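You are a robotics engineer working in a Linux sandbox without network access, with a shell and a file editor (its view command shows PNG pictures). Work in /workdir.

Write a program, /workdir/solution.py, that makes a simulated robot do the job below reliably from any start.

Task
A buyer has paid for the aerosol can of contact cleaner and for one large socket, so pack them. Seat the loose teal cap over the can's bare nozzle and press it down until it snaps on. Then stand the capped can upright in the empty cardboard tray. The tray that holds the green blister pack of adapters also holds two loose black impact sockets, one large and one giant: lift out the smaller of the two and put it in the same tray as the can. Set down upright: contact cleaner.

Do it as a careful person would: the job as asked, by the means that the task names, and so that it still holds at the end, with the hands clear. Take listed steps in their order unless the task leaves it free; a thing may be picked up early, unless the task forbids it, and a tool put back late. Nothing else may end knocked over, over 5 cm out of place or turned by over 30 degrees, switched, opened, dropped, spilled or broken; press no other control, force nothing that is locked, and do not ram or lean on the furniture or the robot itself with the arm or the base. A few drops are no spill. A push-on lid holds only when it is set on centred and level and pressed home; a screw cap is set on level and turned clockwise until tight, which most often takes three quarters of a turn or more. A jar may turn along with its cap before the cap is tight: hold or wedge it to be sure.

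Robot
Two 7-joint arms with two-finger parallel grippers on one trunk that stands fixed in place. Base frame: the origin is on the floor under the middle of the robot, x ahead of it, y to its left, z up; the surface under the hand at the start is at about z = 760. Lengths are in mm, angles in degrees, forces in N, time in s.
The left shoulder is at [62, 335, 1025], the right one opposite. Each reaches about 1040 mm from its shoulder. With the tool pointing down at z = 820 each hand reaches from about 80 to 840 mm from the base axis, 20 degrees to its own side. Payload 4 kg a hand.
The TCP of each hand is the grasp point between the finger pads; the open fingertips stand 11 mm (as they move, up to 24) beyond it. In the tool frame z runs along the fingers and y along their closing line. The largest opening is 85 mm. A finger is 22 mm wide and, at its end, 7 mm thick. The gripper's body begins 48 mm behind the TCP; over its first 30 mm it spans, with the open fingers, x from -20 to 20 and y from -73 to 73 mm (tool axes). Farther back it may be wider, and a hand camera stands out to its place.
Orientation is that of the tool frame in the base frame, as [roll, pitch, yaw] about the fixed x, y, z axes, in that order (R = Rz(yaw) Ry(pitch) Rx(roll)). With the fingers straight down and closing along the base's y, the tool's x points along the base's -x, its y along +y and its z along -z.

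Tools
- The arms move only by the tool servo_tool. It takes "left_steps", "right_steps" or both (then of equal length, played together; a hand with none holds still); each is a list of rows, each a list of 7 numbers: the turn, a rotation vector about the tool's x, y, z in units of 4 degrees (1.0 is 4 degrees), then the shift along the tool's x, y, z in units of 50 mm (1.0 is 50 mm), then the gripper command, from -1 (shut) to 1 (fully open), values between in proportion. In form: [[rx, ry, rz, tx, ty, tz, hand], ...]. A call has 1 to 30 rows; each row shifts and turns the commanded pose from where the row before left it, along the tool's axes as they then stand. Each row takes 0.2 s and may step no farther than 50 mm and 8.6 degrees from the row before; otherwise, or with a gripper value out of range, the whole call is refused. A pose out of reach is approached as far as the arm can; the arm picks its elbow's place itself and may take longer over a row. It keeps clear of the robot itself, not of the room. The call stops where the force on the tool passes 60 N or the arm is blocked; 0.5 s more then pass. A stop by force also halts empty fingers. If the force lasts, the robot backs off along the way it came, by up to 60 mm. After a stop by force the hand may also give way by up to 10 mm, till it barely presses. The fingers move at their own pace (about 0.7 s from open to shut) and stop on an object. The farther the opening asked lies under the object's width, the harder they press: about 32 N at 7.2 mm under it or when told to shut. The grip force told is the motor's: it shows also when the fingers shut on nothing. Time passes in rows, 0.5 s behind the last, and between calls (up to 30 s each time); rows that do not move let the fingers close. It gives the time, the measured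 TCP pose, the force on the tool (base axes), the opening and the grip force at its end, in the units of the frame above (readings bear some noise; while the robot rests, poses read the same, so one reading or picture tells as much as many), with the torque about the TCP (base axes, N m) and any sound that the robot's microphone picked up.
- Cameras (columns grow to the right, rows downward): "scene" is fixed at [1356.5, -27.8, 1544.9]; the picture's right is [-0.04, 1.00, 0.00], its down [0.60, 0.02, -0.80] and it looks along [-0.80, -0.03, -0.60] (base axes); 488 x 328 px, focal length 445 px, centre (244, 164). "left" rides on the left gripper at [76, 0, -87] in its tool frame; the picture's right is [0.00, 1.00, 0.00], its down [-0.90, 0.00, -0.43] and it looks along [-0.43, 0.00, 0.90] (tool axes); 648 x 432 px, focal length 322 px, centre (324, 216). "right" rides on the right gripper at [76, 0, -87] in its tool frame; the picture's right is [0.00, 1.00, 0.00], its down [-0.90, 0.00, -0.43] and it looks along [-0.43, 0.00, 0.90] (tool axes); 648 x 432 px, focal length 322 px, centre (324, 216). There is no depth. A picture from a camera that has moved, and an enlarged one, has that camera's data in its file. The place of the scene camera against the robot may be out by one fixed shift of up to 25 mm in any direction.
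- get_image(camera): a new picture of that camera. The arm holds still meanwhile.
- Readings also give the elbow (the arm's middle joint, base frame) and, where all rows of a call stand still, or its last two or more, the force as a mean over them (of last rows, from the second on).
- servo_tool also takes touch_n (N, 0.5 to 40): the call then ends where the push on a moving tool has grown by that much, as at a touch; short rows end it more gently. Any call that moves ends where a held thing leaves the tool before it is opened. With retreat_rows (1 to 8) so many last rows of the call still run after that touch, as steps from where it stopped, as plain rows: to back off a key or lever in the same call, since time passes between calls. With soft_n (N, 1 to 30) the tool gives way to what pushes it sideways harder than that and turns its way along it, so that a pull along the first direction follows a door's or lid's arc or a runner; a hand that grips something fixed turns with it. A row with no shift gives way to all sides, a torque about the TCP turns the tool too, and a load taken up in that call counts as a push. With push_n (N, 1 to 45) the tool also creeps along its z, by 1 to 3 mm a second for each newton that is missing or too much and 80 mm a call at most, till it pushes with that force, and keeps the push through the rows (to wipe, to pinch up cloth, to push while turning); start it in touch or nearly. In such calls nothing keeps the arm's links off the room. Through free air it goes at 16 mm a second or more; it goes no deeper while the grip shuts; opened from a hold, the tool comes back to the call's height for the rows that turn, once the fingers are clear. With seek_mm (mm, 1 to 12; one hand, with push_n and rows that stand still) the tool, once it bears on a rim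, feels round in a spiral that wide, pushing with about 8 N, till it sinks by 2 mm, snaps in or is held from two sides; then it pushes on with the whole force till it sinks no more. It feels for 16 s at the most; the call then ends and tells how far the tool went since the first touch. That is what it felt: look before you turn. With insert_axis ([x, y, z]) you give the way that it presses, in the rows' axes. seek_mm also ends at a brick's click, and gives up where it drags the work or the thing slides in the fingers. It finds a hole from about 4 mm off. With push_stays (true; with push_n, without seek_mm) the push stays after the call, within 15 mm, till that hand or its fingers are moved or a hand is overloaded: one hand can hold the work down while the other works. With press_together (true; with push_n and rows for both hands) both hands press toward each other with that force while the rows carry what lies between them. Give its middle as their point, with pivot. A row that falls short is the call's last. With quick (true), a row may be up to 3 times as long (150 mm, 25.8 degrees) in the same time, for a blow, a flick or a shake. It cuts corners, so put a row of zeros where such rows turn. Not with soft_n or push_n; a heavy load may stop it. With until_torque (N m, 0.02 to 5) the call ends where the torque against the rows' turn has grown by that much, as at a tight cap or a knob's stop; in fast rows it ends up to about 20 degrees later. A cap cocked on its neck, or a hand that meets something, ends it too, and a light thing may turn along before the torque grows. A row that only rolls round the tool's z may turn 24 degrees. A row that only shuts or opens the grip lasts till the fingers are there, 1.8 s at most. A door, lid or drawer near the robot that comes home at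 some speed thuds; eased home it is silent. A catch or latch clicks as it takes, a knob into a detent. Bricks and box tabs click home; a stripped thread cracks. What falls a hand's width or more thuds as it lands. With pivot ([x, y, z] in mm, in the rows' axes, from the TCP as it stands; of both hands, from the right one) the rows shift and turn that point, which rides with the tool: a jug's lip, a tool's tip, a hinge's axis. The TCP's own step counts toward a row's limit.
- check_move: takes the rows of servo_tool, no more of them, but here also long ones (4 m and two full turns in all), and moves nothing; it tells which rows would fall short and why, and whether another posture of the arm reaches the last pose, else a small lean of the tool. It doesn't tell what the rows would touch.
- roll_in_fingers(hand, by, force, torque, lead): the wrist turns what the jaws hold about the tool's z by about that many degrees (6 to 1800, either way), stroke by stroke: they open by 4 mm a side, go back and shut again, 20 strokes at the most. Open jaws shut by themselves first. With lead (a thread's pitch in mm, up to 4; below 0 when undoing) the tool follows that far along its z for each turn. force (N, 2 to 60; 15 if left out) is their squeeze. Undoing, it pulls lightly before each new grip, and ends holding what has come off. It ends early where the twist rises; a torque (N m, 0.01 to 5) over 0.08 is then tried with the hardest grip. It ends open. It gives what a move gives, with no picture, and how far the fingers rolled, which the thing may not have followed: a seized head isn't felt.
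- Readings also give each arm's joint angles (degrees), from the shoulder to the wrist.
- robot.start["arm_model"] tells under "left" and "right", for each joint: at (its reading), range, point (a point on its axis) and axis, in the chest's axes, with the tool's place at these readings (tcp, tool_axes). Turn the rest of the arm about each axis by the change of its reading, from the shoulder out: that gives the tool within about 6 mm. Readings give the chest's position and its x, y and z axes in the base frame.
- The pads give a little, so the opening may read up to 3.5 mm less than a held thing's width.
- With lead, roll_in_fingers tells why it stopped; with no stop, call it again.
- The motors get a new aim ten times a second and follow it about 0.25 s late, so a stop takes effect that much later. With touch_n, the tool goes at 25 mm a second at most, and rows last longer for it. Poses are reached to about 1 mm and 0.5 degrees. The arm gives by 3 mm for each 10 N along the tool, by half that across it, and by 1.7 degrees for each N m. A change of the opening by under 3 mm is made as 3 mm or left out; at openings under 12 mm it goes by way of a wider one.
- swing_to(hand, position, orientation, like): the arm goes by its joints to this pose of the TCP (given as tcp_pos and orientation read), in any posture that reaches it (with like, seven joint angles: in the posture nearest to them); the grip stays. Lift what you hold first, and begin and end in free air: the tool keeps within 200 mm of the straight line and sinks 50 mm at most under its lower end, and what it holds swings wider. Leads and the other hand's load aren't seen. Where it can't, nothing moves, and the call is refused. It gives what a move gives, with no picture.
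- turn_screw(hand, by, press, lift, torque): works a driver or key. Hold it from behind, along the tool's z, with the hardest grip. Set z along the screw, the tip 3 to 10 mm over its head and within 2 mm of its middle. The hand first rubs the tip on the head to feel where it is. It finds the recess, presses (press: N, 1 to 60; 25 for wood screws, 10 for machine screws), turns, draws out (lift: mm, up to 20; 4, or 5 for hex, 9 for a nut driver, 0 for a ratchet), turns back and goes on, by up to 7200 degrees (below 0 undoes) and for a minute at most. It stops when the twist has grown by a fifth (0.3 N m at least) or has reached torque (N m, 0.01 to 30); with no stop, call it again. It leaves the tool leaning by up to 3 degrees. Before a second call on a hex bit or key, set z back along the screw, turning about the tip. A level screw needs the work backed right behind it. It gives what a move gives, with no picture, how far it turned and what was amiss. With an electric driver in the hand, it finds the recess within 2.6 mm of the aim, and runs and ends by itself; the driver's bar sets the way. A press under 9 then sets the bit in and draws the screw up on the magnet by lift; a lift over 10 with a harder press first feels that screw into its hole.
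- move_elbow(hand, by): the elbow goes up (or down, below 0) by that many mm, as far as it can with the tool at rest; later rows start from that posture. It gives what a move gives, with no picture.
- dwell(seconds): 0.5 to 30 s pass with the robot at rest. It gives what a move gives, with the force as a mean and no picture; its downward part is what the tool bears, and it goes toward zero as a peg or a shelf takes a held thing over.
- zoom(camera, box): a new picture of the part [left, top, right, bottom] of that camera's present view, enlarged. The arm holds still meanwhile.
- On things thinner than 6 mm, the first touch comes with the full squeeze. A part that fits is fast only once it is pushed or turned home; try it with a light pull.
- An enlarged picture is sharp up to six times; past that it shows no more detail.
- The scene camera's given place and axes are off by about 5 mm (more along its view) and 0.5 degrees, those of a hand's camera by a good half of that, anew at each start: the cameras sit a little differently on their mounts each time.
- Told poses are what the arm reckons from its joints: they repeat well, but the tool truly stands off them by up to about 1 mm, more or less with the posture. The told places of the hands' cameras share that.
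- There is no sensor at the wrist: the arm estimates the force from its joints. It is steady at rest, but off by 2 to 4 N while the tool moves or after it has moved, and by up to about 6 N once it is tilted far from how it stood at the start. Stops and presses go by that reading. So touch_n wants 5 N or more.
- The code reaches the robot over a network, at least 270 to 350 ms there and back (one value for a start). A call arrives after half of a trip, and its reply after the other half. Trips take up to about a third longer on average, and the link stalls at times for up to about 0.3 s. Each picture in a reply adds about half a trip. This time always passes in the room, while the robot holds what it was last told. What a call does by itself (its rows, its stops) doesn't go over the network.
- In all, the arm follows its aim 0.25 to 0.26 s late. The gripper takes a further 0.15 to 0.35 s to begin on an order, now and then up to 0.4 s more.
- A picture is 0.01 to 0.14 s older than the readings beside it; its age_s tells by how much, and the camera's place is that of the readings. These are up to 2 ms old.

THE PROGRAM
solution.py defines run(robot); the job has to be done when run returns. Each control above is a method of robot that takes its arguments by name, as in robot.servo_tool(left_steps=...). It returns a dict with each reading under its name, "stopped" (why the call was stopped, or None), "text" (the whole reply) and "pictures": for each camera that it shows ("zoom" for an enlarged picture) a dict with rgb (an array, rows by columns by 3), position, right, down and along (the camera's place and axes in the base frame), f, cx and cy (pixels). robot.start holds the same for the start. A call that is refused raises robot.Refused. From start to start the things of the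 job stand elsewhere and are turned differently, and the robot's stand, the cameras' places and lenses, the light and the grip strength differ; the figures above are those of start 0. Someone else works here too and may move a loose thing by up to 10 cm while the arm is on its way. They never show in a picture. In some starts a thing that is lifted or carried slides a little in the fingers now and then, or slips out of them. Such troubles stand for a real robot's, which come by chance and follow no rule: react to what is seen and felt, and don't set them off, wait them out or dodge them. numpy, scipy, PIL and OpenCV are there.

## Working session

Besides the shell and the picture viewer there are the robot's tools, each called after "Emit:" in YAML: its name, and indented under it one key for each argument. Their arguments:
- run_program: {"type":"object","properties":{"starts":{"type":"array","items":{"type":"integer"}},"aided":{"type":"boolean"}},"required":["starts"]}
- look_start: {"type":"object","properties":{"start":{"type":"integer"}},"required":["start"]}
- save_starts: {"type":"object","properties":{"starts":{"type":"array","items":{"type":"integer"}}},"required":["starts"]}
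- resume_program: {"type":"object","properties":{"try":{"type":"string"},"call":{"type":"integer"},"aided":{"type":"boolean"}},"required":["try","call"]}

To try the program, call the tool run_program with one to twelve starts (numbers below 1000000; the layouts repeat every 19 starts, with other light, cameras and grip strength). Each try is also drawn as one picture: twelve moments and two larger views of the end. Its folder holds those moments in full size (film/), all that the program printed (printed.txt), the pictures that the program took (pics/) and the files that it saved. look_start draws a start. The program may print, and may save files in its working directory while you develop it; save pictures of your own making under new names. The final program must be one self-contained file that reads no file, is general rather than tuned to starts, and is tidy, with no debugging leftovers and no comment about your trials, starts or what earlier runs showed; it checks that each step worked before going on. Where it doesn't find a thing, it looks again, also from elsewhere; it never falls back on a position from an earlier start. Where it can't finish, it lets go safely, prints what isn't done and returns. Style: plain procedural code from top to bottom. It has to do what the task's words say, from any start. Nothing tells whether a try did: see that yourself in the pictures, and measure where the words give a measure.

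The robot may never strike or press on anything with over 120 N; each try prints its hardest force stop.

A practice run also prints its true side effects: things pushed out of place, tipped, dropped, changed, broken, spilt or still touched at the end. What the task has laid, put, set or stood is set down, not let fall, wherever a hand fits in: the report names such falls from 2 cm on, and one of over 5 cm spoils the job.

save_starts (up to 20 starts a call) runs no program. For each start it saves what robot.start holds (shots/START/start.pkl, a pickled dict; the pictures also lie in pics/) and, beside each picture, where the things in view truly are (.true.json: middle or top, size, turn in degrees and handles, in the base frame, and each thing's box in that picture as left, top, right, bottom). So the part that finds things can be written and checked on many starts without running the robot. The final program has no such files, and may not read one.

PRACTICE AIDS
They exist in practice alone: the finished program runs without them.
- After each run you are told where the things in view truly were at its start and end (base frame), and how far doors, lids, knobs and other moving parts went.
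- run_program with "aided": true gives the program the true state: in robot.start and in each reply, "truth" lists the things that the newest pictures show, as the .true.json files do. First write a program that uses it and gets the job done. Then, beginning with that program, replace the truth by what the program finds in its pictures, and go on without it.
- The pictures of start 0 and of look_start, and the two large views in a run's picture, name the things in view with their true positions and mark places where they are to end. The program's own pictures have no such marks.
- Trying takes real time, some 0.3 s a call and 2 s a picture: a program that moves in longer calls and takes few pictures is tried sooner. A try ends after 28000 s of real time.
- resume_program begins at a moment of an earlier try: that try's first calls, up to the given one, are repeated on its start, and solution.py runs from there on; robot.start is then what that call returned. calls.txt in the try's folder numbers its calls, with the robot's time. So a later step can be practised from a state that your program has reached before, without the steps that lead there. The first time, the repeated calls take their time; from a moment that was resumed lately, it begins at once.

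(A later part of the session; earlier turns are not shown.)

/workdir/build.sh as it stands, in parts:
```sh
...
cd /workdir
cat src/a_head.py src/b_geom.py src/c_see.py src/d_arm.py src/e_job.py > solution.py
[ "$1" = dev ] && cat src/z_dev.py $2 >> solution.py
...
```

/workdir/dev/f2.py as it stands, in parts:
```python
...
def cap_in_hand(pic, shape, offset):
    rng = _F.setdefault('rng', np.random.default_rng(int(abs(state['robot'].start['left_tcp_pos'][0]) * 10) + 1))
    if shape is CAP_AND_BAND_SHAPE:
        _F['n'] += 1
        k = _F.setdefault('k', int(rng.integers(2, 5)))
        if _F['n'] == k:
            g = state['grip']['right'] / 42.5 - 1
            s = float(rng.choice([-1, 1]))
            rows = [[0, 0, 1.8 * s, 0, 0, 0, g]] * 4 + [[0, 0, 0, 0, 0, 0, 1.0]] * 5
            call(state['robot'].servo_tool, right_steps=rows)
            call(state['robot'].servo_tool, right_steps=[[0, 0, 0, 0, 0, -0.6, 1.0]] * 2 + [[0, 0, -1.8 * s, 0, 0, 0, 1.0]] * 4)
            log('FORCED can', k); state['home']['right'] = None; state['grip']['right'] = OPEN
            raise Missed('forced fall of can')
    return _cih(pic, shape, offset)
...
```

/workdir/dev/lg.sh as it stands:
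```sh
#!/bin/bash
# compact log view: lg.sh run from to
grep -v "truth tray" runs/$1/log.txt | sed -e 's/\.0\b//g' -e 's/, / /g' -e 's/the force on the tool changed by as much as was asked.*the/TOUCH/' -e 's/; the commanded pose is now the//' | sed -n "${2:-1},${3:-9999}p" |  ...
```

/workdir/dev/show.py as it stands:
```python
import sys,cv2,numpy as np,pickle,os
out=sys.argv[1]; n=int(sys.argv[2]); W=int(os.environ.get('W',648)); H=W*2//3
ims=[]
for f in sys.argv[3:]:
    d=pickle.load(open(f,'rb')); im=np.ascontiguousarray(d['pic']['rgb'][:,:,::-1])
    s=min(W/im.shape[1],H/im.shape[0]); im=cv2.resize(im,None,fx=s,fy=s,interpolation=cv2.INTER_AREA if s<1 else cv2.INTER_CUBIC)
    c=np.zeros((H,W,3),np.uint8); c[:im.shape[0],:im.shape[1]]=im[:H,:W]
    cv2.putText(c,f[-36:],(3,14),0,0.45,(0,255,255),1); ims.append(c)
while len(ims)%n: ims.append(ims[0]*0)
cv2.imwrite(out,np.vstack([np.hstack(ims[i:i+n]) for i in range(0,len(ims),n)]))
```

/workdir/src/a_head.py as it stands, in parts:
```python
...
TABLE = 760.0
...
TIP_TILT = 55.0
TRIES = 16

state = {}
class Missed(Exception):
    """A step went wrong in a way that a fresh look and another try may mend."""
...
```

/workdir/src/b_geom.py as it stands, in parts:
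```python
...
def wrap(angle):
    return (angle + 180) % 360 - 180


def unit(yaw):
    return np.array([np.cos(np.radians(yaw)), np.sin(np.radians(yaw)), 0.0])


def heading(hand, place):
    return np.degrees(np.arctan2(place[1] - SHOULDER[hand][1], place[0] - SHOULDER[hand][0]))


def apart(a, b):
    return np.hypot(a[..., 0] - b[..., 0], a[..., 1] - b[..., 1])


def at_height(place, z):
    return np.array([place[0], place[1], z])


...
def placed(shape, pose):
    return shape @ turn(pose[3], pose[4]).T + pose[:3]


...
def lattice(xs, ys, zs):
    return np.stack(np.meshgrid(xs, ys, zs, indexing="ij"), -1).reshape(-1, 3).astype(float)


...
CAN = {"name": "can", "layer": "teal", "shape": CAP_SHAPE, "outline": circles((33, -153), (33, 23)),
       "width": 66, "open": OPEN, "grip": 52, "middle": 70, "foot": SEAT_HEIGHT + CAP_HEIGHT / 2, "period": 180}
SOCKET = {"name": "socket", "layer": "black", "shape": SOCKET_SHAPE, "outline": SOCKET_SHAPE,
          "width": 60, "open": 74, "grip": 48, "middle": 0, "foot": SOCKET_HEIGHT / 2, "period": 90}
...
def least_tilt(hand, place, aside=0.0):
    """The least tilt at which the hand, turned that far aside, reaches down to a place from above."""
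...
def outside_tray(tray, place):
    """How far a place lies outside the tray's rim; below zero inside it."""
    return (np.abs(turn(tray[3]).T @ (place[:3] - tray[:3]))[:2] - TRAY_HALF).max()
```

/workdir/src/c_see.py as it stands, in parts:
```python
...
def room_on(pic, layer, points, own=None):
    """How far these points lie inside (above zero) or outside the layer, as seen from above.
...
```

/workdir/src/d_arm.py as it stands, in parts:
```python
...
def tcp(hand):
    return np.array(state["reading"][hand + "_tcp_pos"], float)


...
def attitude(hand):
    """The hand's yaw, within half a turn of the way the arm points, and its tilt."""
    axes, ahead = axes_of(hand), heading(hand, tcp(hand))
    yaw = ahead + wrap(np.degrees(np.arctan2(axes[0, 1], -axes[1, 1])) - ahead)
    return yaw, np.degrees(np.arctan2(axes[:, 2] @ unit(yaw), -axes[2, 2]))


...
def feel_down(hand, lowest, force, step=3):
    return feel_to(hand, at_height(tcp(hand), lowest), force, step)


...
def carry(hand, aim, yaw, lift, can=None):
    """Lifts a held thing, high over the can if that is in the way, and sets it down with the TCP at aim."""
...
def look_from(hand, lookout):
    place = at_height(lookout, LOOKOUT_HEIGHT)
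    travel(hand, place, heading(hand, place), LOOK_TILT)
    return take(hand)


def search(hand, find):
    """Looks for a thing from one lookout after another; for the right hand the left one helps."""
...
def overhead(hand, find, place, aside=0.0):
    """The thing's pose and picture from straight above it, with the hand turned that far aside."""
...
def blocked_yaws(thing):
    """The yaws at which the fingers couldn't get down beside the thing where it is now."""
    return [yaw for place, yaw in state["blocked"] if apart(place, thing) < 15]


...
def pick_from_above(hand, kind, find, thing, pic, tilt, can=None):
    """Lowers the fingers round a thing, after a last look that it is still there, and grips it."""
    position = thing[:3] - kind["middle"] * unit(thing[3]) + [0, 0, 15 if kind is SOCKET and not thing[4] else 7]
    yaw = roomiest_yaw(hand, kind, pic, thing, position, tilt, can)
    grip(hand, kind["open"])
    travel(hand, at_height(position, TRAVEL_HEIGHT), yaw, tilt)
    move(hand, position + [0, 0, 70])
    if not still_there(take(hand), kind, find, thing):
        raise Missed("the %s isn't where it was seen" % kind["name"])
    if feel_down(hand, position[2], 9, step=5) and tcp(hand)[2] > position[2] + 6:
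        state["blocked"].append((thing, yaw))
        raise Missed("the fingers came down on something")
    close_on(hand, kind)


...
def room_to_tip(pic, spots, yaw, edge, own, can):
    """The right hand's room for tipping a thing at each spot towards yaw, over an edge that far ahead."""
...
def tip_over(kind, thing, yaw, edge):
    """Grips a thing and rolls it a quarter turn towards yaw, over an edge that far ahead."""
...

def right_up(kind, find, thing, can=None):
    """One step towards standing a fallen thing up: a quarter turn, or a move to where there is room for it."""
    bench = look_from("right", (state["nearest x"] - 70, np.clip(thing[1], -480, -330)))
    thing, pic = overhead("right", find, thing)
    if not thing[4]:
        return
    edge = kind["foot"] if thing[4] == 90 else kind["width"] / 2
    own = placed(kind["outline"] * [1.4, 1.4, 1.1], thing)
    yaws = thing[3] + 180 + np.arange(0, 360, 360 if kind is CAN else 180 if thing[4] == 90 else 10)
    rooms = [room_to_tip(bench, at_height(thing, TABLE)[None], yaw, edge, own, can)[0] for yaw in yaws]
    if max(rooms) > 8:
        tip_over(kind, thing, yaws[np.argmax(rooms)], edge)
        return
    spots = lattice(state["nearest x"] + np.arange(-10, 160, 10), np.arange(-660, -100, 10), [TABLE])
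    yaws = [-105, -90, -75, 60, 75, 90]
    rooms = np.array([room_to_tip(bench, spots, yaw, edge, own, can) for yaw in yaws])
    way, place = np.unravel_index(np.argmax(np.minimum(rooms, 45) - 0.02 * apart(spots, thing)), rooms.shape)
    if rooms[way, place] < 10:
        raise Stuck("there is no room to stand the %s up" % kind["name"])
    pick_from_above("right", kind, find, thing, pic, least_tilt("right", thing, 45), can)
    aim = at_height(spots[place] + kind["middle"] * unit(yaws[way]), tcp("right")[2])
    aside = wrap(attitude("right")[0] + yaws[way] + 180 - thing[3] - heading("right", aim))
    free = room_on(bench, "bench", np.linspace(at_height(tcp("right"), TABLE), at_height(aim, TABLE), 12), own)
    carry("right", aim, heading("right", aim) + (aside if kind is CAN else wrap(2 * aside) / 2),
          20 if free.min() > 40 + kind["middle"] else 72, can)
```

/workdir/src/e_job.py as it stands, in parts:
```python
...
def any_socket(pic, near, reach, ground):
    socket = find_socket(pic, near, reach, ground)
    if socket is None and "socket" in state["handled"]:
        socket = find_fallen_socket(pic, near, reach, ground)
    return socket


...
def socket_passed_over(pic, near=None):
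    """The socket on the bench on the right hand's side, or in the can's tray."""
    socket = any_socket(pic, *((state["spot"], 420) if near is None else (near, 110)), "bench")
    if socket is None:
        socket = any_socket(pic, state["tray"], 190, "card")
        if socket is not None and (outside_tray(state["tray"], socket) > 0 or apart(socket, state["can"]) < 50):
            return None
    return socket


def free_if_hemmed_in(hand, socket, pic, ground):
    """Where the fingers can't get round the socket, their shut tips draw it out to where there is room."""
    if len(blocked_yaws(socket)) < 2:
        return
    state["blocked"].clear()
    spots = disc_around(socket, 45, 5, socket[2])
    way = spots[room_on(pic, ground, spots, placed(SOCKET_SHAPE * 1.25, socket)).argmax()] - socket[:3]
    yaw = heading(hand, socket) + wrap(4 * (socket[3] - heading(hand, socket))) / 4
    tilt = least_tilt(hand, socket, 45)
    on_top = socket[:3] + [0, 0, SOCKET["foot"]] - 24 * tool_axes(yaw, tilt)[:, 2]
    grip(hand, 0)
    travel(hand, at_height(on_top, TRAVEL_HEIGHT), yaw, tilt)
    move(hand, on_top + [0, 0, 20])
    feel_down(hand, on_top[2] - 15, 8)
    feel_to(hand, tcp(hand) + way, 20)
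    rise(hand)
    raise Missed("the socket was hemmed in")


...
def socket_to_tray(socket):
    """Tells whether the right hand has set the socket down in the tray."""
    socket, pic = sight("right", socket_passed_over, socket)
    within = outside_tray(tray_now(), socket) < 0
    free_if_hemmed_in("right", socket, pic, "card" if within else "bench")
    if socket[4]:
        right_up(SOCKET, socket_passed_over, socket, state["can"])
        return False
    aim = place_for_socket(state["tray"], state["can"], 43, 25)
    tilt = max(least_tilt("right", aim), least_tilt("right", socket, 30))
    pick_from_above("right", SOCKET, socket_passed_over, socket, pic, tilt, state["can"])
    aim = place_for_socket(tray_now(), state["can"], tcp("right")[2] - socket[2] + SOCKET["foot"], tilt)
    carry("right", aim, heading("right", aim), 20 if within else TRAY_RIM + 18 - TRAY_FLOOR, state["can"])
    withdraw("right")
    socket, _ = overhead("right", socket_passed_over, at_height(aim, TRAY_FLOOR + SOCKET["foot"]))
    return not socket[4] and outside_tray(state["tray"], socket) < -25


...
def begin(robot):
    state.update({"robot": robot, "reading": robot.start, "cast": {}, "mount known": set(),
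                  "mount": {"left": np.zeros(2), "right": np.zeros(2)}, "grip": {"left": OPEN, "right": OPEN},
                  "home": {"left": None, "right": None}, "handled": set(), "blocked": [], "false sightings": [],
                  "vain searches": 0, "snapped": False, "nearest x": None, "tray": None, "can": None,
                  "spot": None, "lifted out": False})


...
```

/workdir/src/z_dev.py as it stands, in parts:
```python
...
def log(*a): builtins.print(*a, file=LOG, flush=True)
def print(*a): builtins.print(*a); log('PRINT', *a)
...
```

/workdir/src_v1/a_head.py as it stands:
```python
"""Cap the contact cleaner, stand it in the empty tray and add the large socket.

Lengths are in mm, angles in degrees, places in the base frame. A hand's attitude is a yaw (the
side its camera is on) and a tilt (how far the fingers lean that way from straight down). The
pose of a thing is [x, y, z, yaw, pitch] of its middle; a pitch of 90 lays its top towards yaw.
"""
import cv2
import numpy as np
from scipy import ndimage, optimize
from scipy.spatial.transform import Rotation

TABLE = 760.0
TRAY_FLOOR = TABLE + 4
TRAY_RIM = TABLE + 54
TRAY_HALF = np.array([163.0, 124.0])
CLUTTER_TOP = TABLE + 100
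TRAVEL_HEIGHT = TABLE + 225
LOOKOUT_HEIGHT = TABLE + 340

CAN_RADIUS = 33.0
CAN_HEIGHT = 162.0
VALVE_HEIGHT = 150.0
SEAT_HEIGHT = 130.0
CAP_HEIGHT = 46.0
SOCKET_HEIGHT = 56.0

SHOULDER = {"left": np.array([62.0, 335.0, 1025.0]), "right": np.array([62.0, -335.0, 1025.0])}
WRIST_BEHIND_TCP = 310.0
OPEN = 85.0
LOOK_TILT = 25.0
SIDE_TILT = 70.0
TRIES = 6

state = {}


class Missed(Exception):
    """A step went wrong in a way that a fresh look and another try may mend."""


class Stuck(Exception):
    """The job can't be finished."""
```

View /workdir/runs/022_start35/film.png

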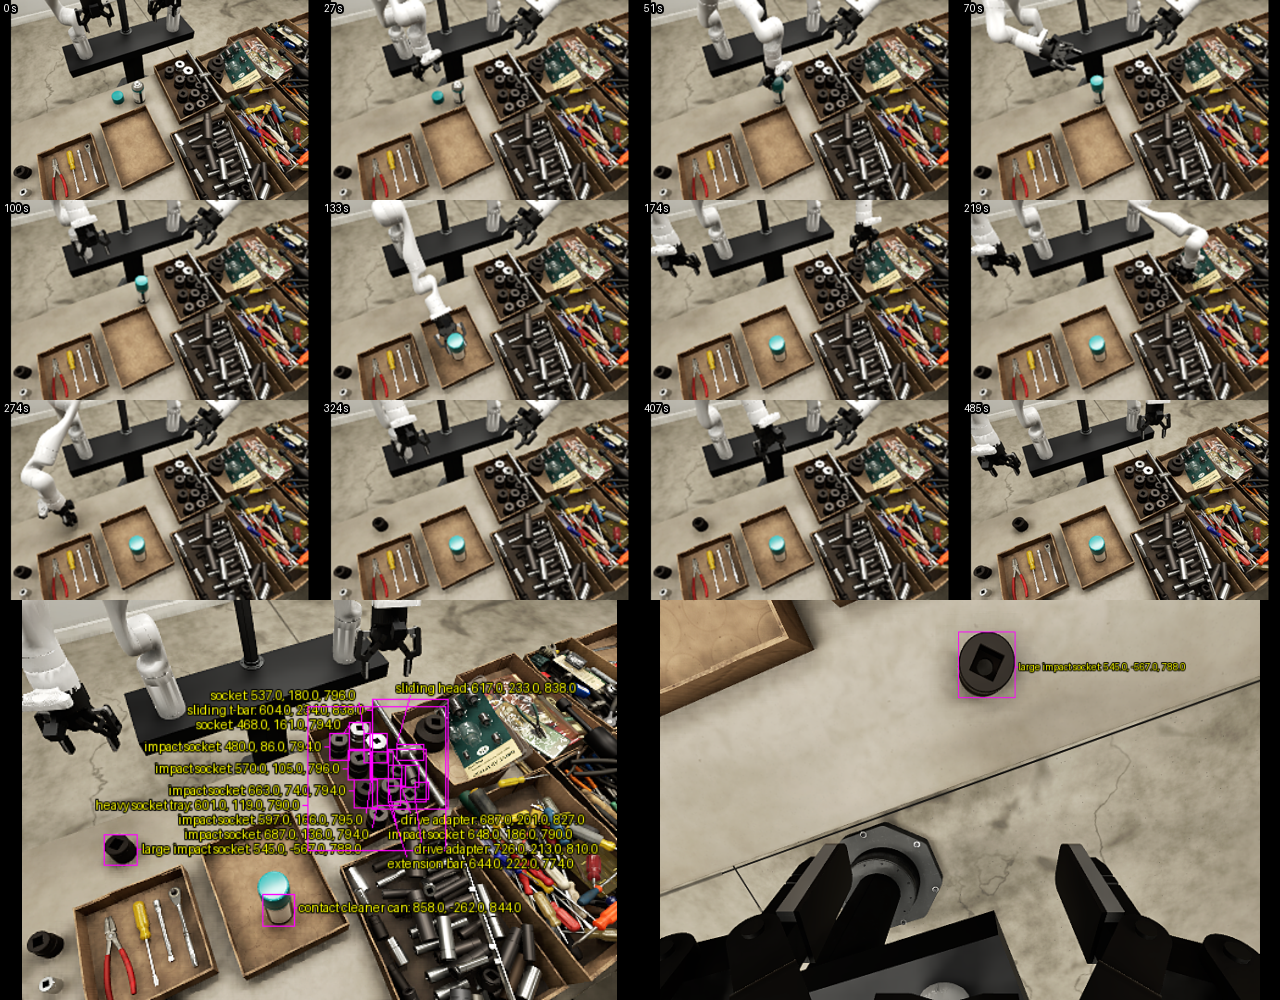

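```bash
cd /workdir && grep -n "FORCED\|tip_over\|PRINT\|truth can\|truth sock\|roomiest" runs/022_start36/log.txt | cut -c1-170 | head -90
```

```text
1:        truth can [ 485. -230.  841.] tilt 0 yaw -159.0
3:        truth sock [637. 225. 792.] tilt 0 yaw -52.0
20:   roomiest_yaw ['right', 'cap', 'pic5', [508.3, -350.3, 783.0, 0.0, 0.0], [508.3, -350.3, 790.0], 0, [490.4, -237.0, 760.0]] -> -35.0 0.0s
39:        truth can [ 486. -230.  842.] tilt 1 yaw -159.0
42:        truth can [ 485. -230.  841.] tilt 0 yaw -159.0
60:        truth can [ 483. -230.  908.] tilt 0 yaw -163.0
63:        truth can [ 508. -244.  847.] tilt 15 yaw -157.0
66:        truth can [ 528. -253.  841.] tilt 0 yaw -161.0
68:FORCED can 2
69:PRINT Trying again: forced fall of can
87:        truth can [ 527. -251.  909.] tilt 0 yaw -161.0
92:        truth can [ 595. -276.  910.] tilt 0 yaw -173.0
97:        truth can [ 639. -290.  910.] tilt 0 yaw -180.0
102:        truth can [ 681. -305.  909.] tilt 0 yaw 173.0
107:        truth can [ 725. -319.  910.] tilt 0 yaw 166.0
112:        truth can [ 861. -366.  869.] tilt 0 yaw 142.0
116:        truth can [ 861. -367.  861.] tilt 0 yaw 142.0
119:        truth can [ 862. -366.  844.] tilt 0 yaw 142.0
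141:   roomiest_yaw ['left', 'socket', 'pic39', [636.8, 224.8, 792.0, 37.8, 0.0], [636.8, 224.8, 807.0], 10, None] -> -57.2 0.0s
149:        truth sock [631. 222. 792.] tilt 0 yaw -55.0
150:PRINT Trying again: the held thing slipped out
159:   roomiest_yaw ['left', 'socket', 'pic42', [631.3, 222.2, 792.0, 34.8, 0.0], [631.3, 222.2, 807.0], 10, None] -> -60.2 0.0s
167:        truth sock [631. 222. 923.] tilt 1 yaw -55.0
169:        truth sock [649. 233. 793.] tilt 92 yaw -25.0
170:FORCED sock
171:PRINT Trying again: forced fall of socket
181:   roomiest_yaw ['left', 'socket', 'pic45', [649.4, 232.9, 794.0, 64.0, 90.0], [649.4, 232.9, 801.0], 10, None] -> -26.0 0.0s
186:PRINT Trying again: the fingers came down on something
197:   roomiest_yaw ['left', 'socket', 'pic48', [649.3, 233.0, 794.0, 63.5, 90.0], [649.3, 233.0, 801.0], 10, None] -> 63.5 0.0s
201:PRINT Trying again: the fingers came down on something
217:        truth sock [651. 231. 793.] tilt 90 yaw -25.0
220:PRINT Trying again: the socket was hemmed in
231:   roomiest_yaw ['left', 'socket', 'pic53', [650.3, 231.0, 794.0, 63.6, 90.0], [650.3, 231.0, 801.0], 10, None] -> -26.4 0.0s
236:PRINT Trying again: the fingers came down on something
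247:   roomiest_yaw ['left', 'socket', 'pic56', [650.1, 231.2, 794.0, 63.8, 90.0], [650.1, 231.2, 801.0], 10, None] -> 63.8 0.0s
251:PRINT Trying again: the fingers came down on something
269:PRINT Trying again: the socket was hemmed in
279:   roomiest_yaw ['left', 'socket', 'pic61', [649.8, 231.2, 794.0, 63.6, 90.0], [649.8, 231.2, 801.0], 10, None] -> -26.4 0.0s
284:PRINT Trying again: the fingers came down on something
295:   roomiest_yaw ['left', 'socket', 'pic64', [650.2, 231.1, 794.0, 63.9, 90.0], [650.2, 231.1, 801.0], 10, None] -> 63.9 0.0s
299:PRINT Trying again: the fingers came down on something
317:PRINT Trying again: the socket was hemmed in
327:   roomiest_yaw ['left', 'socket', 'pic69', [650.1, 231.2, 794.0, 63.7, 90.0], [650.1, 231.2, 801.0], 10, None] -> -26.3 0.0s
332:PRINT Trying again: the fingers came down on something
343:   roomiest_yaw ['left', 'socket', 'pic72', [650.2, 231.1, 794.0, 64.1, 90.0], [650.2, 231.1, 801.0], 10, None] -> 64.1 0.0s
347:PRINT Trying again: the fingers came down on something
365:PRINT Trying again: the socket was hemmed in
375:   roomiest_yaw ['left', 'socket', 'pic77', [650.1, 231.3, 794.0, 63.5, 90.0], [650.1, 231.3, 801.0], 10, None] -> -26.5 0.0s
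380:PRINT Trying again: the fingers came down on something
391:   roomiest_yaw ['left', 'socket', 'pic80', [650.2, 231.0, 794.0, 63.6, 90.0], [650.2, 231.0, 801.0], 10, None] -> 63.6 0.0s
395:PRINT Trying again: the fingers came down on something
398:PRINT Stopped: it didn't work in 16 tries. Not done: put the socket in the tray; check the tray.
```

View /workdir/runs/022_start36/film.png

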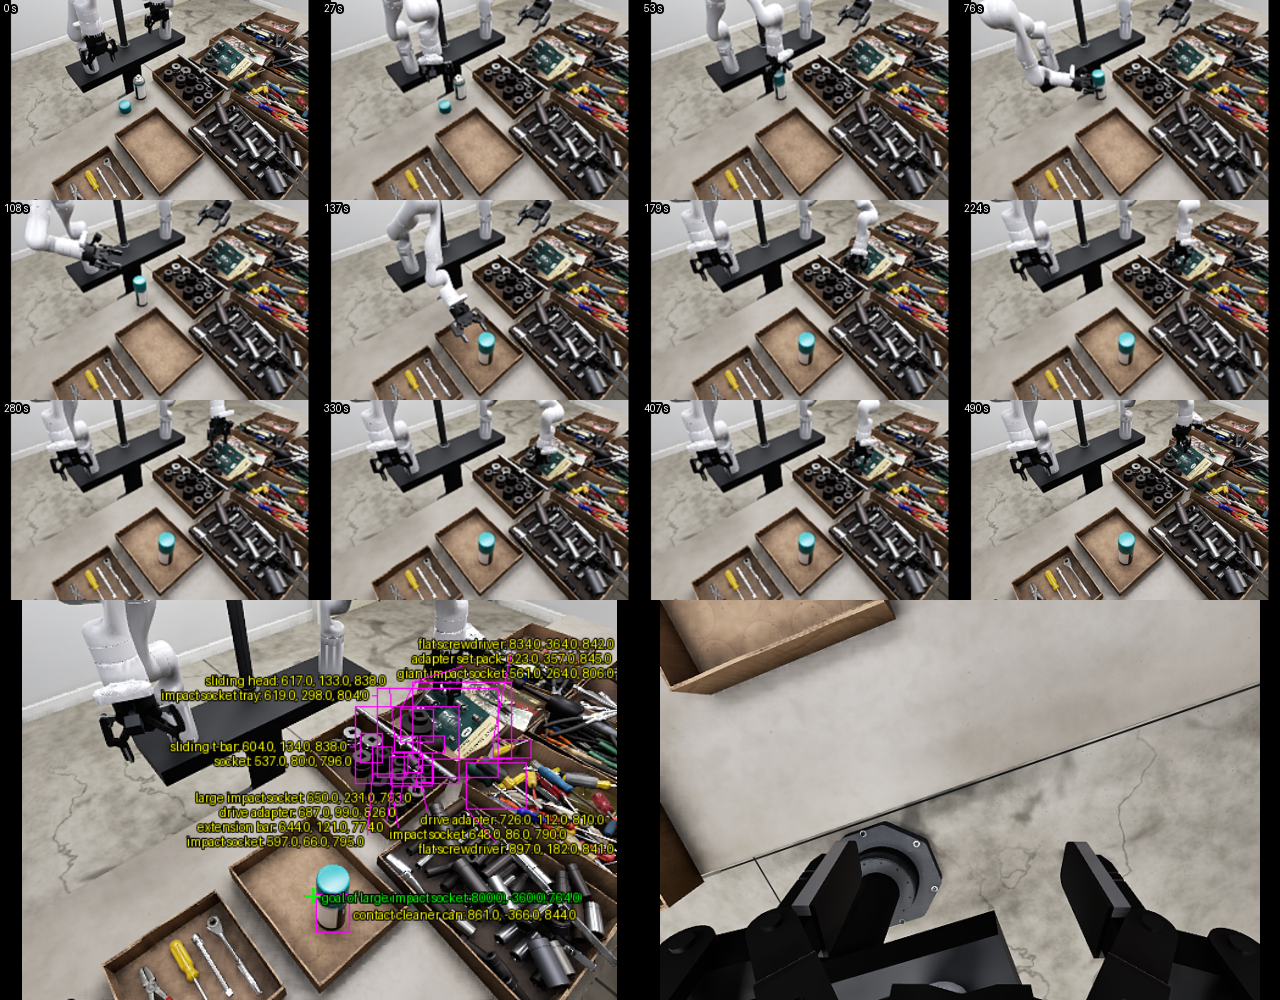

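```bash
cd /workdir && dev/lg.sh 022_start36 160 225 | sed -e 's/J \[[^]]*\] el [0-9]*//' | cut -c1-150; W=640 python dev/show.py /tmp/a.png 2 runs/022_start36/p039_left.pkl runs/022_start36/p045_left.pkl runs/022_start36/p046_left.pkl runs/022_start36/p049_left.pkl
```

```text
    t195.3 l [631.7 222.8 984.4] [-60.7 10.2] F [-0.9 0.1 0.7] gap 74.4 0   
    t196.8 l [631 221.9 877.4] [-60.5 10.1] F [0.2 -0.4 1.4] gap 74.4 0.2   
   find_socket ['pic43' [631.3 222.2 792 34.8 0] 110 'card'] -> [631.3 222 792 34.9 0] 0.1s
    t201.2 l [630.5 222.2 806.3] [-60.5 10.1] F [0.8 -0.1 0.3] gap 74.4 0.1   
    t202.7 l [631.5 222.5 807.1] [-60.5 10.1] F [1.7 0.9 0.8] gap 59.5 30   
    t204.8 l [631.5 222 938.4] [-60.5 10] F [-0.6 -0.6 -5.6] gap 59.5 29.7   
        truth sock [631. 222. 923.] tilt 1 yaw -55
    t210.4 l [631.6 223.7 937.8] [-60.3 10.3] F [-1.4 -0.2 1.3] gap 85.1 0.1   
        truth sock [649. 233. 793.] tilt 92 yaw -25
FORCED sock
PRINT Trying again: forced fall of socket
    t212.6 l [625.9 233 1006.8] [-60.4 10] F [-0.5 -0.6 0.2] gap 85.1 0.1   
    t213.6 r [450.4 -500 1050] [-19.9 10.3] F [1.5 1 -0.1] gap 84.8 0   
    t216.2 l [560.9 300.2 1100.5] [-4 25.2] F [-0.7 -0.1 1.2] gap 85.1 0   
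   find_pack ['pic44'] -> [632.5 381.2 840] 0.0s
   find_socket ['pic44' [632.5 381.2 840] 240 'card'] -> None 0.5s
   find_fallen_socket ['pic44' [632.5 381.2 840] 240 'card'] -> [649.8 233.2 794 64.2 90] 0.2s
    t219.1 l [616.8 238.4 984.3] [-10 24.5] F [-0.5 1.2 0.9] gap 85.1 0   
   find_socket ['pic45' [649.8 233.2 794 64.2 90] 110 'card'] -> None 0.2s
   find_fallen_socket ['pic45' [649.8 233.2 794 64.2 90] 110 'card'] -> [649.4 232.9 794 64 90] 0.2s
   roomiest_yaw ['left' 'socket' 'pic45' [649.4 232.9 794 64 90] [649.4 232.9 801] 10 None] -> -26 0.0s
    t221.4 l [617 238.5 984.5] [-10 24.5] F [-0.5 1 1.1] gap 73.9 0.1   
    t222.9 l [650.1 233.2 985.1] [-26.1 10.1] F [-1.6 -0.4 0.2] gap 73.9 0   
    t224.3 l [649.8 232.4 870.9] [-26 10.2] F [-0.9 0.2 0.5] gap 73.9 0   
    t228.5 l [649.2 234.6 812] [-26 10.2] F [-0.8 2.4 2.3] gap 73.9 0.1   TOUCH  
PRINT Trying again: the fingers came down on something
    t229.9 l [637.1 237.6 881] [-26 10.3] F [-1.1 1 0.8] gap 73.9 0   
    t231.3 l [637.1 237.3 985.4] [-26 10.3] F [-0.2 -0.9 1.8] gap 73.9 0.1   
    t232.3 r [450.1 -499.9 1050.1] [-19.9 10.3] F [-0.6 1.4 1.7] gap 84.8 0   
    t234.1 l [560.7 301.4 1100.7] [-3.8 24.8] F [-1.3 0.8 0.9] gap 73.9 0   
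   find_pack ['pic47'] -> [633.7 381.5 840] 0.0s
   find_socket ['pic47' [633.7 381.5 840] 240 'card'] -> None 0.6s
   find_fallen_socket ['pic47' [633.7 381.5 840] 240 'card'] -> [649.5 233.4 794 64.2 90] 0.3s
    t237.9 l [617.6 238.1 985.3] [-10 25.2] F [-1.5 1.6 2.2] gap 73.9 0   
   find_socket ['pic48' [649.5 233.4 794 64.2 90] 110 'card'] -> None 0.2s
   find_fallen_socket ['pic48' [649.5 233.4 794 64.2 90] 110 'card'] -> [649.3 233 794 63.5 90] 0.2s
   roomiest_yaw ['left' 'socket' 'pic48' [649.3 233 794 63.5 90] [649.3 233 801] 10 None] -> 63.5 0.0s
    t241.8 l [649.9 233.6 985.1] [63.2 10.1] F [-1.2 -0.4 1.3] gap 73.9 0.1   
    t243.4 l [649.8 232.3 870.6] [63.3 10.1] F [-1.2 0.2 0.9] gap 73.9 0.2   
    t247.1 l [650.8 231.9 827.2] [63.4 10.1] F [-0.9 -0.3 2.4] gap 73.9 0.2   TOUCH  
PRINT Trying again: the fingers came down on something
    t249.3 l [644.2 221.5 893.9] [63.3 10] F [-1 -1 0.9] gap 73.9 0   
    t250.7 l [643.5 221.2 986] [63.3 10] F [-1.5 0.6 -0.4] gap 73.9 0.1   
    t251.8 r [450 -500 1050.2] [-19.9 9.8] F [-0.3 0.3 0.9] gap 84.8 0.1   
    t254.6 l [560.1 299.2 1100.5] [-4.1 25.3] F [-1.2 0.3 1.6] gap 73.9 0.1   
   find_pack ['pic50'] -> [634.2 380.7 840] 0.0s
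   find_socket ['pic50' [634.2 380.7 840] 240 'card'] -> None 0.6s
   find_fallen_socket ['pic50' [634.2 380.7 840] 240 'card'] -> [649.8 233.2 794 64.3 90] 0.3s
    t257.6 l [617.6 238.8 984.8] [-9.8 24.6] F [-1.4 2.1 0.6] gap 73.9 0   
   find_socket ['pic51' [649.8 233.2 794 64.3 90] 110 'card'] -> None 0.2s
   find_fallen_socket ['pic51' [649.8 233.2 794 64.3 90] 110 'card'] -> [649.5 233 794 64 90] 0.2s
   least_tilt ['left' [649.5 233 794 64 90] 45] -> 0 0.0s
    t260.2 l [617.2 239 984.3] [-9.8 24.6] F [-1.8 2.3 0] gap 0 21.6   
    t261.9 l [649.4 233.9 985.4] [-25.7 -0.1] F [-1.2 -0.4 1.2] gap 0 21.7   
    t263.3 l [650.2 232.3 866.4] [-25.8 -0.1] F [-0.6 0.7 0.6] gap 0 21.2   
    t266.1 l [650.1 232.5 845.9] [-25.8 -0.1] F [-0.7 1.1 2.5] gap 0 21.2   TOUCH  
        truth sock [651. 231. 793.] tilt 90 yaw -25
    t268.4 l [669.7 227.3 845.8] [-25.8 -0] F [-0.6 -0.4 1.4] gap 0 22.1   
    t270.1 l [669.5 226.7 985.2] [-25.8 -0.1] F [-0.1 0.2 0.2] gap 0 21.2   
PRINT Trying again: the socket was hemmed in
    t271.9 l [669.5 227 985.1] [-25.7 -0.2] F [-0.2 0.3 0.7] gap 85.1 0   
    t272.9 r [450 -500.1 1050.2] [-19.9 9.8] F [-0.4 1.7 0.4] gap 84.8 0   
    t275.5 l [561.2 299.7 1099.5] [-4.2 25.1] F [-1.5 0.7 1.3] gap 85.1 0   
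   find_pack ['pic52'] -> [629.6 384.4 840] 0.0s
   find_socket ['pic52' [629.6 384.4 840] 240 'card'] -> None 0.4s
   find_fallen_socket ['pic52' [629.6 384.4 840] 240 'card'] -> [650.3 231.6 794 64.4 90] 0.2s
```

View /tmp/a.png

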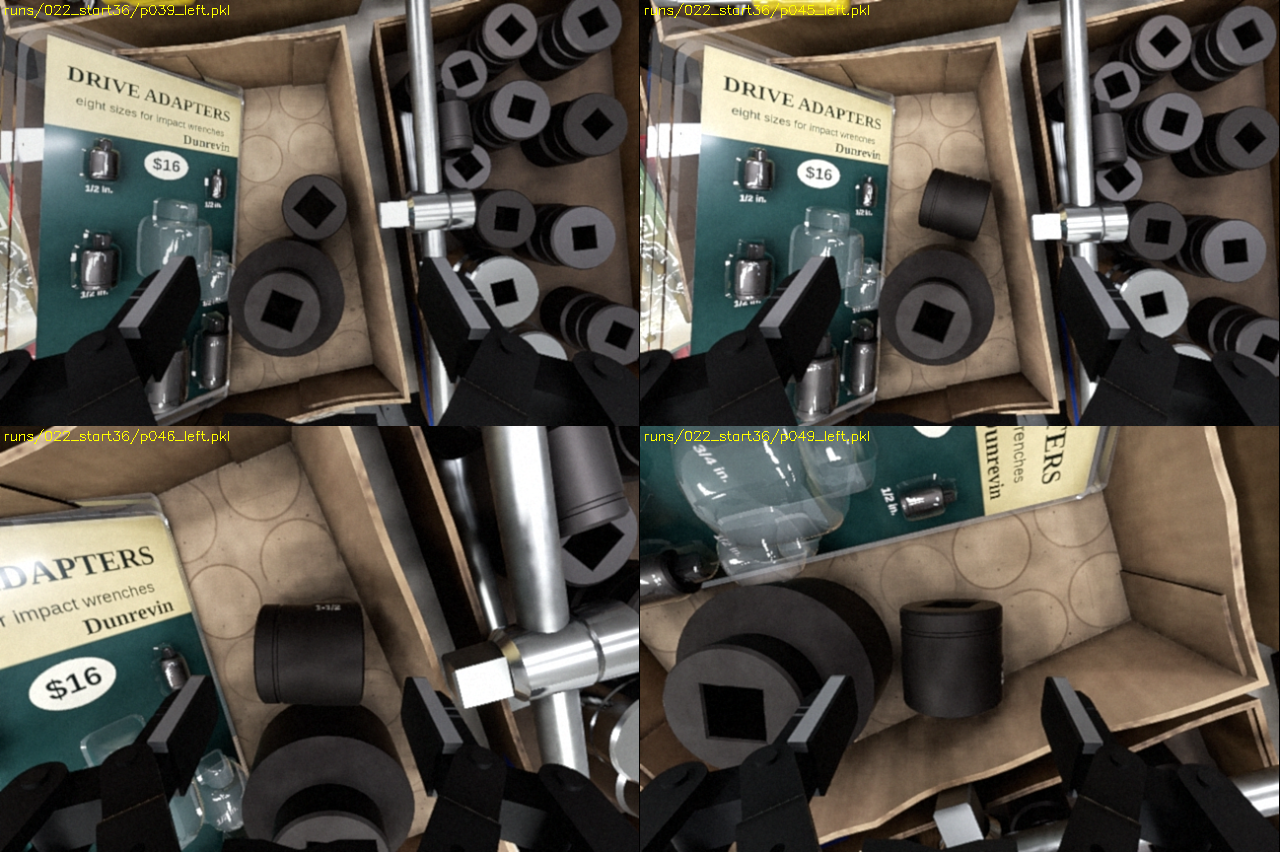

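```bash
cd /workdir && grep -n "FORCED\|tip_over\|PRINT\|truth can\|truth sock\|carry" runs/022_start37/log.txt | cut -c1-150 | sed -n '3,200p' | sed -e 's/  */ /g'
```

```text
39: truth can [ 616. -212. 841.] tilt 1 yaw 135.0
42: truth can [ 615. -213. 841.] tilt 0 yaw 135.0
61: truth can [ 615. -212. 909.] tilt 0 yaw 139.0
64: truth can [ 596. -189. 847.] tilt 16 yaw 139.0
67: truth can [ 583. -165. 841.] tilt 0 yaw 136.0
69:FORCED can 2
70:PRINT Trying again: forced fall of can
88: truth can [ 583. -165. 909.] tilt 0 yaw 136.0
93: truth can [ 631. -194. 908.] tilt 0 yaw 128.0
98: truth can [ 669. -219. 910.] tilt 0 yaw 122.0
103: truth can [ 707. -243. 910.] tilt 0 yaw 115.0
108: truth can [ 745. -268. 909.] tilt 0 yaw 109.0
113: truth can [ 784. -292. 909.] tilt 0 yaw 101.0
118: truth can [ 901. -365. 868.] tilt 0 yaw 82.0
122: truth can [ 900. -366. 860.] tilt 0 yaw 82.0
125: truth can [ 901. -366. 845.] tilt 0 yaw 82.0
155: truth sock [687. 225. 922.] tilt 0 yaw -52.0
157: truth sock [745. 262. 793.] tilt 90 yaw -9.0
158:FORCED sock
159:PRINT Trying again: forced fall of socket
176: truth sock [732. 251. 793.] tilt 92 yaw -11.0
177:PRINT Trying again: the held thing slipped out
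194: truth sock [731. 251. 793.] tilt 91 yaw -11.0
196: truth sock [731. 251. 924.] tilt 91 yaw -11.0
198: truth sock [ 592. -170. 874.] tilt 91 yaw -133.0
200: truth sock [ 590. -169. 877.] tilt 91 yaw -134.0
202: truth sock [ 591. -169. 817.] tilt 93 yaw -135.0
204: truth sock [ 591. -168. 790.] tilt 92 yaw -135.0
226: truth sock [ 592. -167. 790.] tilt 91 yaw -134.0
228: truth sock [ 593. -167. 861.] tilt 91 yaw -134.0
230: truth sock [ 580. -360. 861.] tilt 91 yaw 180.0
232: truth sock [ 580. -360. 821.] tilt 91 yaw 179.0
234: truth sock [ 581. -361. 789.] tilt 91 yaw 179.0
236: truth sock [ 554. -361. 790.] tilt 92 yaw 178.0
237: carry ['right', [581.8, -360.0, 796.5], 0.1, 72, [902.2, -363.6, 917.0, 0.0, 0.0]] -> None 0.0s
239: truth sock [ 551. -361. 790.] tilt 92 yaw 177.0
257: truth sock [ 551. -330. 789.] tilt 90 yaw -178.0
261: truth sock [ 551. -331. 790.] tilt 92 yaw 175.0
262: tip_over ['socket', [552.6, -360.6, 790.0, 91.3, 90.0], 451.3, 28.0] -> None 0.0s
280: truth sock [ 552. -330. 789.] tilt 90 yaw -178.0
282: truth sock [ 550. -273. 788.] tilt 0 yaw -103.0
286: tip_over ['socket', [552.7, -330.2, 790.0, 92.0, 90.0], 452.0, 28.0] -> None 0.0s
307: truth sock [ 551. -276. 789.] tilt 1 yaw -95.0
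308:PRINT Trying again: the held thing slipped out
310: truth sock [ 549. -276. 788.] tilt 0 yaw -96.0
330: truth sock [ 550. -277. 860.] tilt 0 yaw -96.0
332: truth sock [ 547. -176. 790.] tilt 177 yaw 166.0
333:PRINT Trying again: the held thing slipped out
335: truth sock [ 543. -170. 788.] tilt 180 yaw 168.0
357: truth sock [ 544. -170. 807.] tilt 180 yaw 168.0
359: truth sock [ 571. -311. 809.] tilt 180 yaw 78.0
362: truth sock [ 572. -311. 788.] tilt 180 yaw 78.0
364: carry ['right', [571.8, -310.0, 795.1], -35.1, 20, [902.2, -363.6, 917.0, 0.0, 0.0]] -> None 0.0s
383: truth sock [ 574. -368. 790.] tilt 93 yaw 12.0
386: truth sock [ 574. -369. 789.] tilt 90 yaw 1.0
388: truth sock [ 574. -367. 789.] tilt 90 yaw 0.0
389: tip_over ['socket', [573.4, -309.6, 788.0, 0.0, 180.0], 270.0, 30.0] -> None 0.0s
408: truth sock [ 576. -310. 788.] tilt 180 yaw 74.0
412: tip_over ['socket', [575.6, -366.4, 790.0, 90.1, 90.0], 450.1, 28.0] -> None 0.0s
431: truth sock [ 575. -364. 790.] tilt 92 yaw 6.0
434: truth sock [ 576. -365. 789.] tilt 90 yaw 0.0
436: tip_over ['socket', [577.3, -308.0, 788.0, 0.0, 180.0], 270.0, 30.0] -> None 0.0s
455: truth sock [ 578. -328. 800.] tilt 143 yaw 71.0
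458: truth sock [ 578. -327. 800.] tilt 145 yaw 72.0
460: truth sock [ 581. -283. 788.] tilt 180 yaw 48.0
461: tip_over ['socket', [577.5, -364.7, 790.0, 89.7, 90.0], 449.7, 28.0] -> None 0.0s
479: truth sock [ 583. -284. 788.] tilt 180 yaw 49.0
481: truth sock [ 584. -342. 791.] tilt 95 yaw 5.0
484: truth sock [ 584. -344. 789.] tilt 90 yaw 0.0
486: tip_over ['socket', [584.1, -281.6, 788.0, 0.0, 180.0], 270.0, 30.0] -> None 0.0s
505: truth sock [ 585. -286. 788.] tilt 180 yaw 45.0
509: tip_over ['socket', [585.9, -343.0, 790.0, 89.8, 90.0], 449.8, 28.0] -> None 0.0s
528: truth sock [ 587. -344. 790.] tilt 92 yaw 2.0
531: truth sock [ 587. -345. 789.] tilt 90 yaw 0.0
533: tip_over ['socket', [587.2, -284.5, 788.0, 0.0, 180.0], 270.0, 30.0] -> None 0.0s
536:PRINT Stopped: it didn't work in 16 tries. Not done: put the socket in the tray; check the tray.
```

```bash
cd /workdir && cat > dev/moved.py <<'EOF'
import sys,re,numpy as np
num=lambda s:[float(x) for x in re.findall(r'-?\d+\.?\d*',s[s.find('['):])]
for d in sys.argv[1:]:
    try: L=open(d+'/log.txt').read().split('\n')
    except: continue
    if any('FORCED' in l for l in L): continue
    last={}; hand=None; held=0
    for i,l in enumerate(L):
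        if re.match(r'\s+t\d',l):
            m=num(l); hand=(l.split()[0],l.split()[1],m[:3]); g=float(re.search(r'gap (\S+)',l).group(1))
            held = 4 if g<72 else held-1
        if 'truth' in l:
            n=l.split()[1]; c=np.array(num(l)[:3])
            if n in last and held<=0 and np.hypot(*(c-last[n])[:2])>12 and abs(c[2]-last[n][2])<3 and hand: print(d[5:],n,last[n],'->',c,hand)
            last[n]=c
EOF
python dev/moved.py runs/0*
```

```text
015_start1 sock [ 467. -216.  788.] -> [ 458. -253.  788.] ('t179.6', 'r', [466.5, -215.8, 873.1])
015_start1 sock [ 458. -253.  788.] -> [ 445. -309.  788.] ('t182.0', 'r', [466.7, -216.3, 943.2])
015_start15 sock [-1624. -2392.    30.] -> [-1744. -2360.    30.] ('t158.2', 'l', [600.2, 111.2, 1119.8])
016_start17 sock [ 591. -176.  788.] -> [ 534. -196.  788.] ('t181.4', 'r', [591.4, -175.2, 826.7])
016_start27 sock [ 560. -177.  788.] -> [ 612. -157.  788.] ('t176.7', 'r', [560.3, -176.8, 872.9])
021_start23 sock [ 596. -171.  788.] -> [ 652. -153.  788.] ('t179.1', 'r', [600.1, -171.0, 826.2])
```

```bash
cd /workdir && cat > /tmp/ed.py <<'EOF'
import sys
sys.path.insert(0,'dev'); from sub import *
D='src/d_arm.py'; E='src/e_job.py'; A='src/a_head.py'
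sub(D,'''    if feel_down(hand, position[2], 9, step=5) and tcp(hand)[2] > position[2] + 6:
        state["blocked"].append((thing, yaw))
        raise Missed("the fingers came down on something")
''','''    if feel_down(hand, position[2], 9, step=5) and tcp(hand)[2] > position[2] + 6:
        state["blocked"].append((thing, yaw))
        if kind is not SOCKET or tcp(hand)[2] > thing[2] + 24:
            raise Missed("the fingers came down on something")
''')
cut(D,'def right_up(','THE_END','') if False else None
s=open(D).read(); i=s.index('def right_up(')
s=s[:i]+'''def right_up(kind, find, thing, can=None):
    """One step towards standing a fallen thing up: a quarter turn, or a move to where there is room for it.

    Which end of a lying cap or socket is its top is known only if it was upside down before.
    """
    bench = look_from("right", (state["nearest x"] - 70, np.clip(thing[1], -480, -330)))
    thing, pic = overhead("right", find, thing)
    if not thing[4]:
        return
    laid, state["laid"] = state["laid"], None
    ends_known = kind is CAN or (thing[4] == 90 and laid is not None and apart(laid, thing) < 60)
    if ends_known and kind is not CAN:
        thing[3] = laid[3] + wrap(2 * (thing[3] - laid[3])) / 2
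    edge = kind["foot"] if thing[4] == 90 else kind["width"] / 2
    own = placed(kind["outline"] * [1.4, 1.4, 1.1], thing)
    yaws = thing[3] + 180 + np.arange(0, 360, 360 if ends_known else 180 if thing[4] == 90 else 10)
    rooms = [room_to_tip(bench, at_height(thing, TABLE)[None], yaw, edge, own, can)[0] for yaw in yaws]
    if max(rooms) > 8:
        yaw = yaws[np.argmax(rooms)]
        tip_over(kind, thing, yaw, edge)
        state["laid"] = np.r_[thing[:3] + 2 * edge * unit(yaw), yaw + 180] if thing[4] == 180 else None
        return
    spots = lattice(state["nearest x"] + np.arange(-10, 160, 10), np.arange(-660, -100, 10), [TABLE])
    yaws = np.array([-105, -90, -75, 60, 75, 90])
    twists = wrap(yaws + 180 - thing[3]) if ends_known else wrap(2 * (yaws - thing[3])) / 2
    rooms = np.array([room_to_tip(bench, spots, yaw, edge, own, can) for yaw in yaws])
    merit = np.minimum(rooms, 45) - 0.02 * apart(spots, thing) - 0.05 * np.abs(twists)[:, None]
    way, place = np.unravel_index(merit.argmax(), merit.shape)
    if rooms[way, place] < 10:
        raise Missed("there is no room to stand the %s up" % kind["name"])
    pick_from_above("right", kind, find, thing, pic, least_tilt("right", thing, 45), can)
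    aim = at_height(spots[place] + kind["middle"] * unit(yaws[way]), tcp("right")[2])
    aside = wrap(attitude("right")[0] + twists[way] - heading("right", aim))
    free = room_on(bench, "bench", np.linspace(at_height(tcp("right"), TABLE), at_height(aim, TABLE), 12), own)
    carry("right", aim, heading("right", aim) + (aside if ends_known else wrap(2 * aside) / 2),
          20 if free.min() > 40 + kind["middle"] else 72, can)
    state["laid"] = np.r_[aim, yaws[way] + 180] if ends_known else None


'''
open(D,'w').write(s)
sub(E,'''    socket = any_socket(pic, *((state["spot"], 420) if near is None else (near, 110)), "bench")
''','''    socket = any_socket(pic, *((np.array([560, -330]), 420) if near is None else (near, 110)), "bench")
''')
sub(E,'''    if len(blocked_yaws(socket)) < 2:
        return
''','''    if socket[4] or len(blocked_yaws(socket)) < 2:
        return
''')
sub(E,'''    if socket[4]:
        right_up(SOCKET, socket_passed_over, socket, state["can"])
        return False
''','''    if socket[4] and state["rightings left"]:
        state["rightings left"] -= 1
        right_up(SOCKET, socket_passed_over, socket, state["can"])
        return False
''')
sub(E,'''    return not socket[4] and outside_tray(state["tray"], socket) < -25
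''','''    return not (socket[4] and state["rightings left"]) and outside_tray(state["tray"], socket) < -25
''')
sub(E,'''"spot": None, "lifted out": False})''','''"spot": None, "lifted out": False, "laid": None, "rightings left": 14})''')
sub(A,'TRIES = 16','TRIES = 26')
EOF
python /tmp/ed.py && sed -i 's/rows = \[\[0, 0, 1.8 \* s, 0, 0, 0, g\]\] \* 4/rows = [[0, 0, 1.8 * s, 0, 0, 0, g]] * 7/; s/\[\[0, 0, -1.8 \* s, 0, 0, 0, 1.0\]\] \* 4/[[0, 0, -1.8 * s, 0, 0, 0, 1.0]] * 7/' dev/f2.py && ./build.sh dev dev/f2.py
```

```text
Traceback (most recent call last):
  File "/tmp/ed.py", line 4, in <module>
    sub(D,'''    if feel_down(hand, position[2], 9, step=5) and tcp(hand)[2] > position[2] + 6:
    ~~~^^^^^^^^^^^^^^^^^^^^^^^^^^^^^^^^^^^^^^^^^^^^^^^^^^^^^^^^^^^^^^^^^^^^^^^^^^^^^^^^^^^^^^^^
  File "/workdir/dev/sub.py", line 3, in sub
    s=open(path).read(); assert s.count(old)==1,(path,old,s.count(old)); open(path,'w').write(s.replace(old,new))
      ~~~~^^^^^^
FileNotFoundError: [Errno 2] No such file or directory: '/workdir/src/src/d_arm.py'
```

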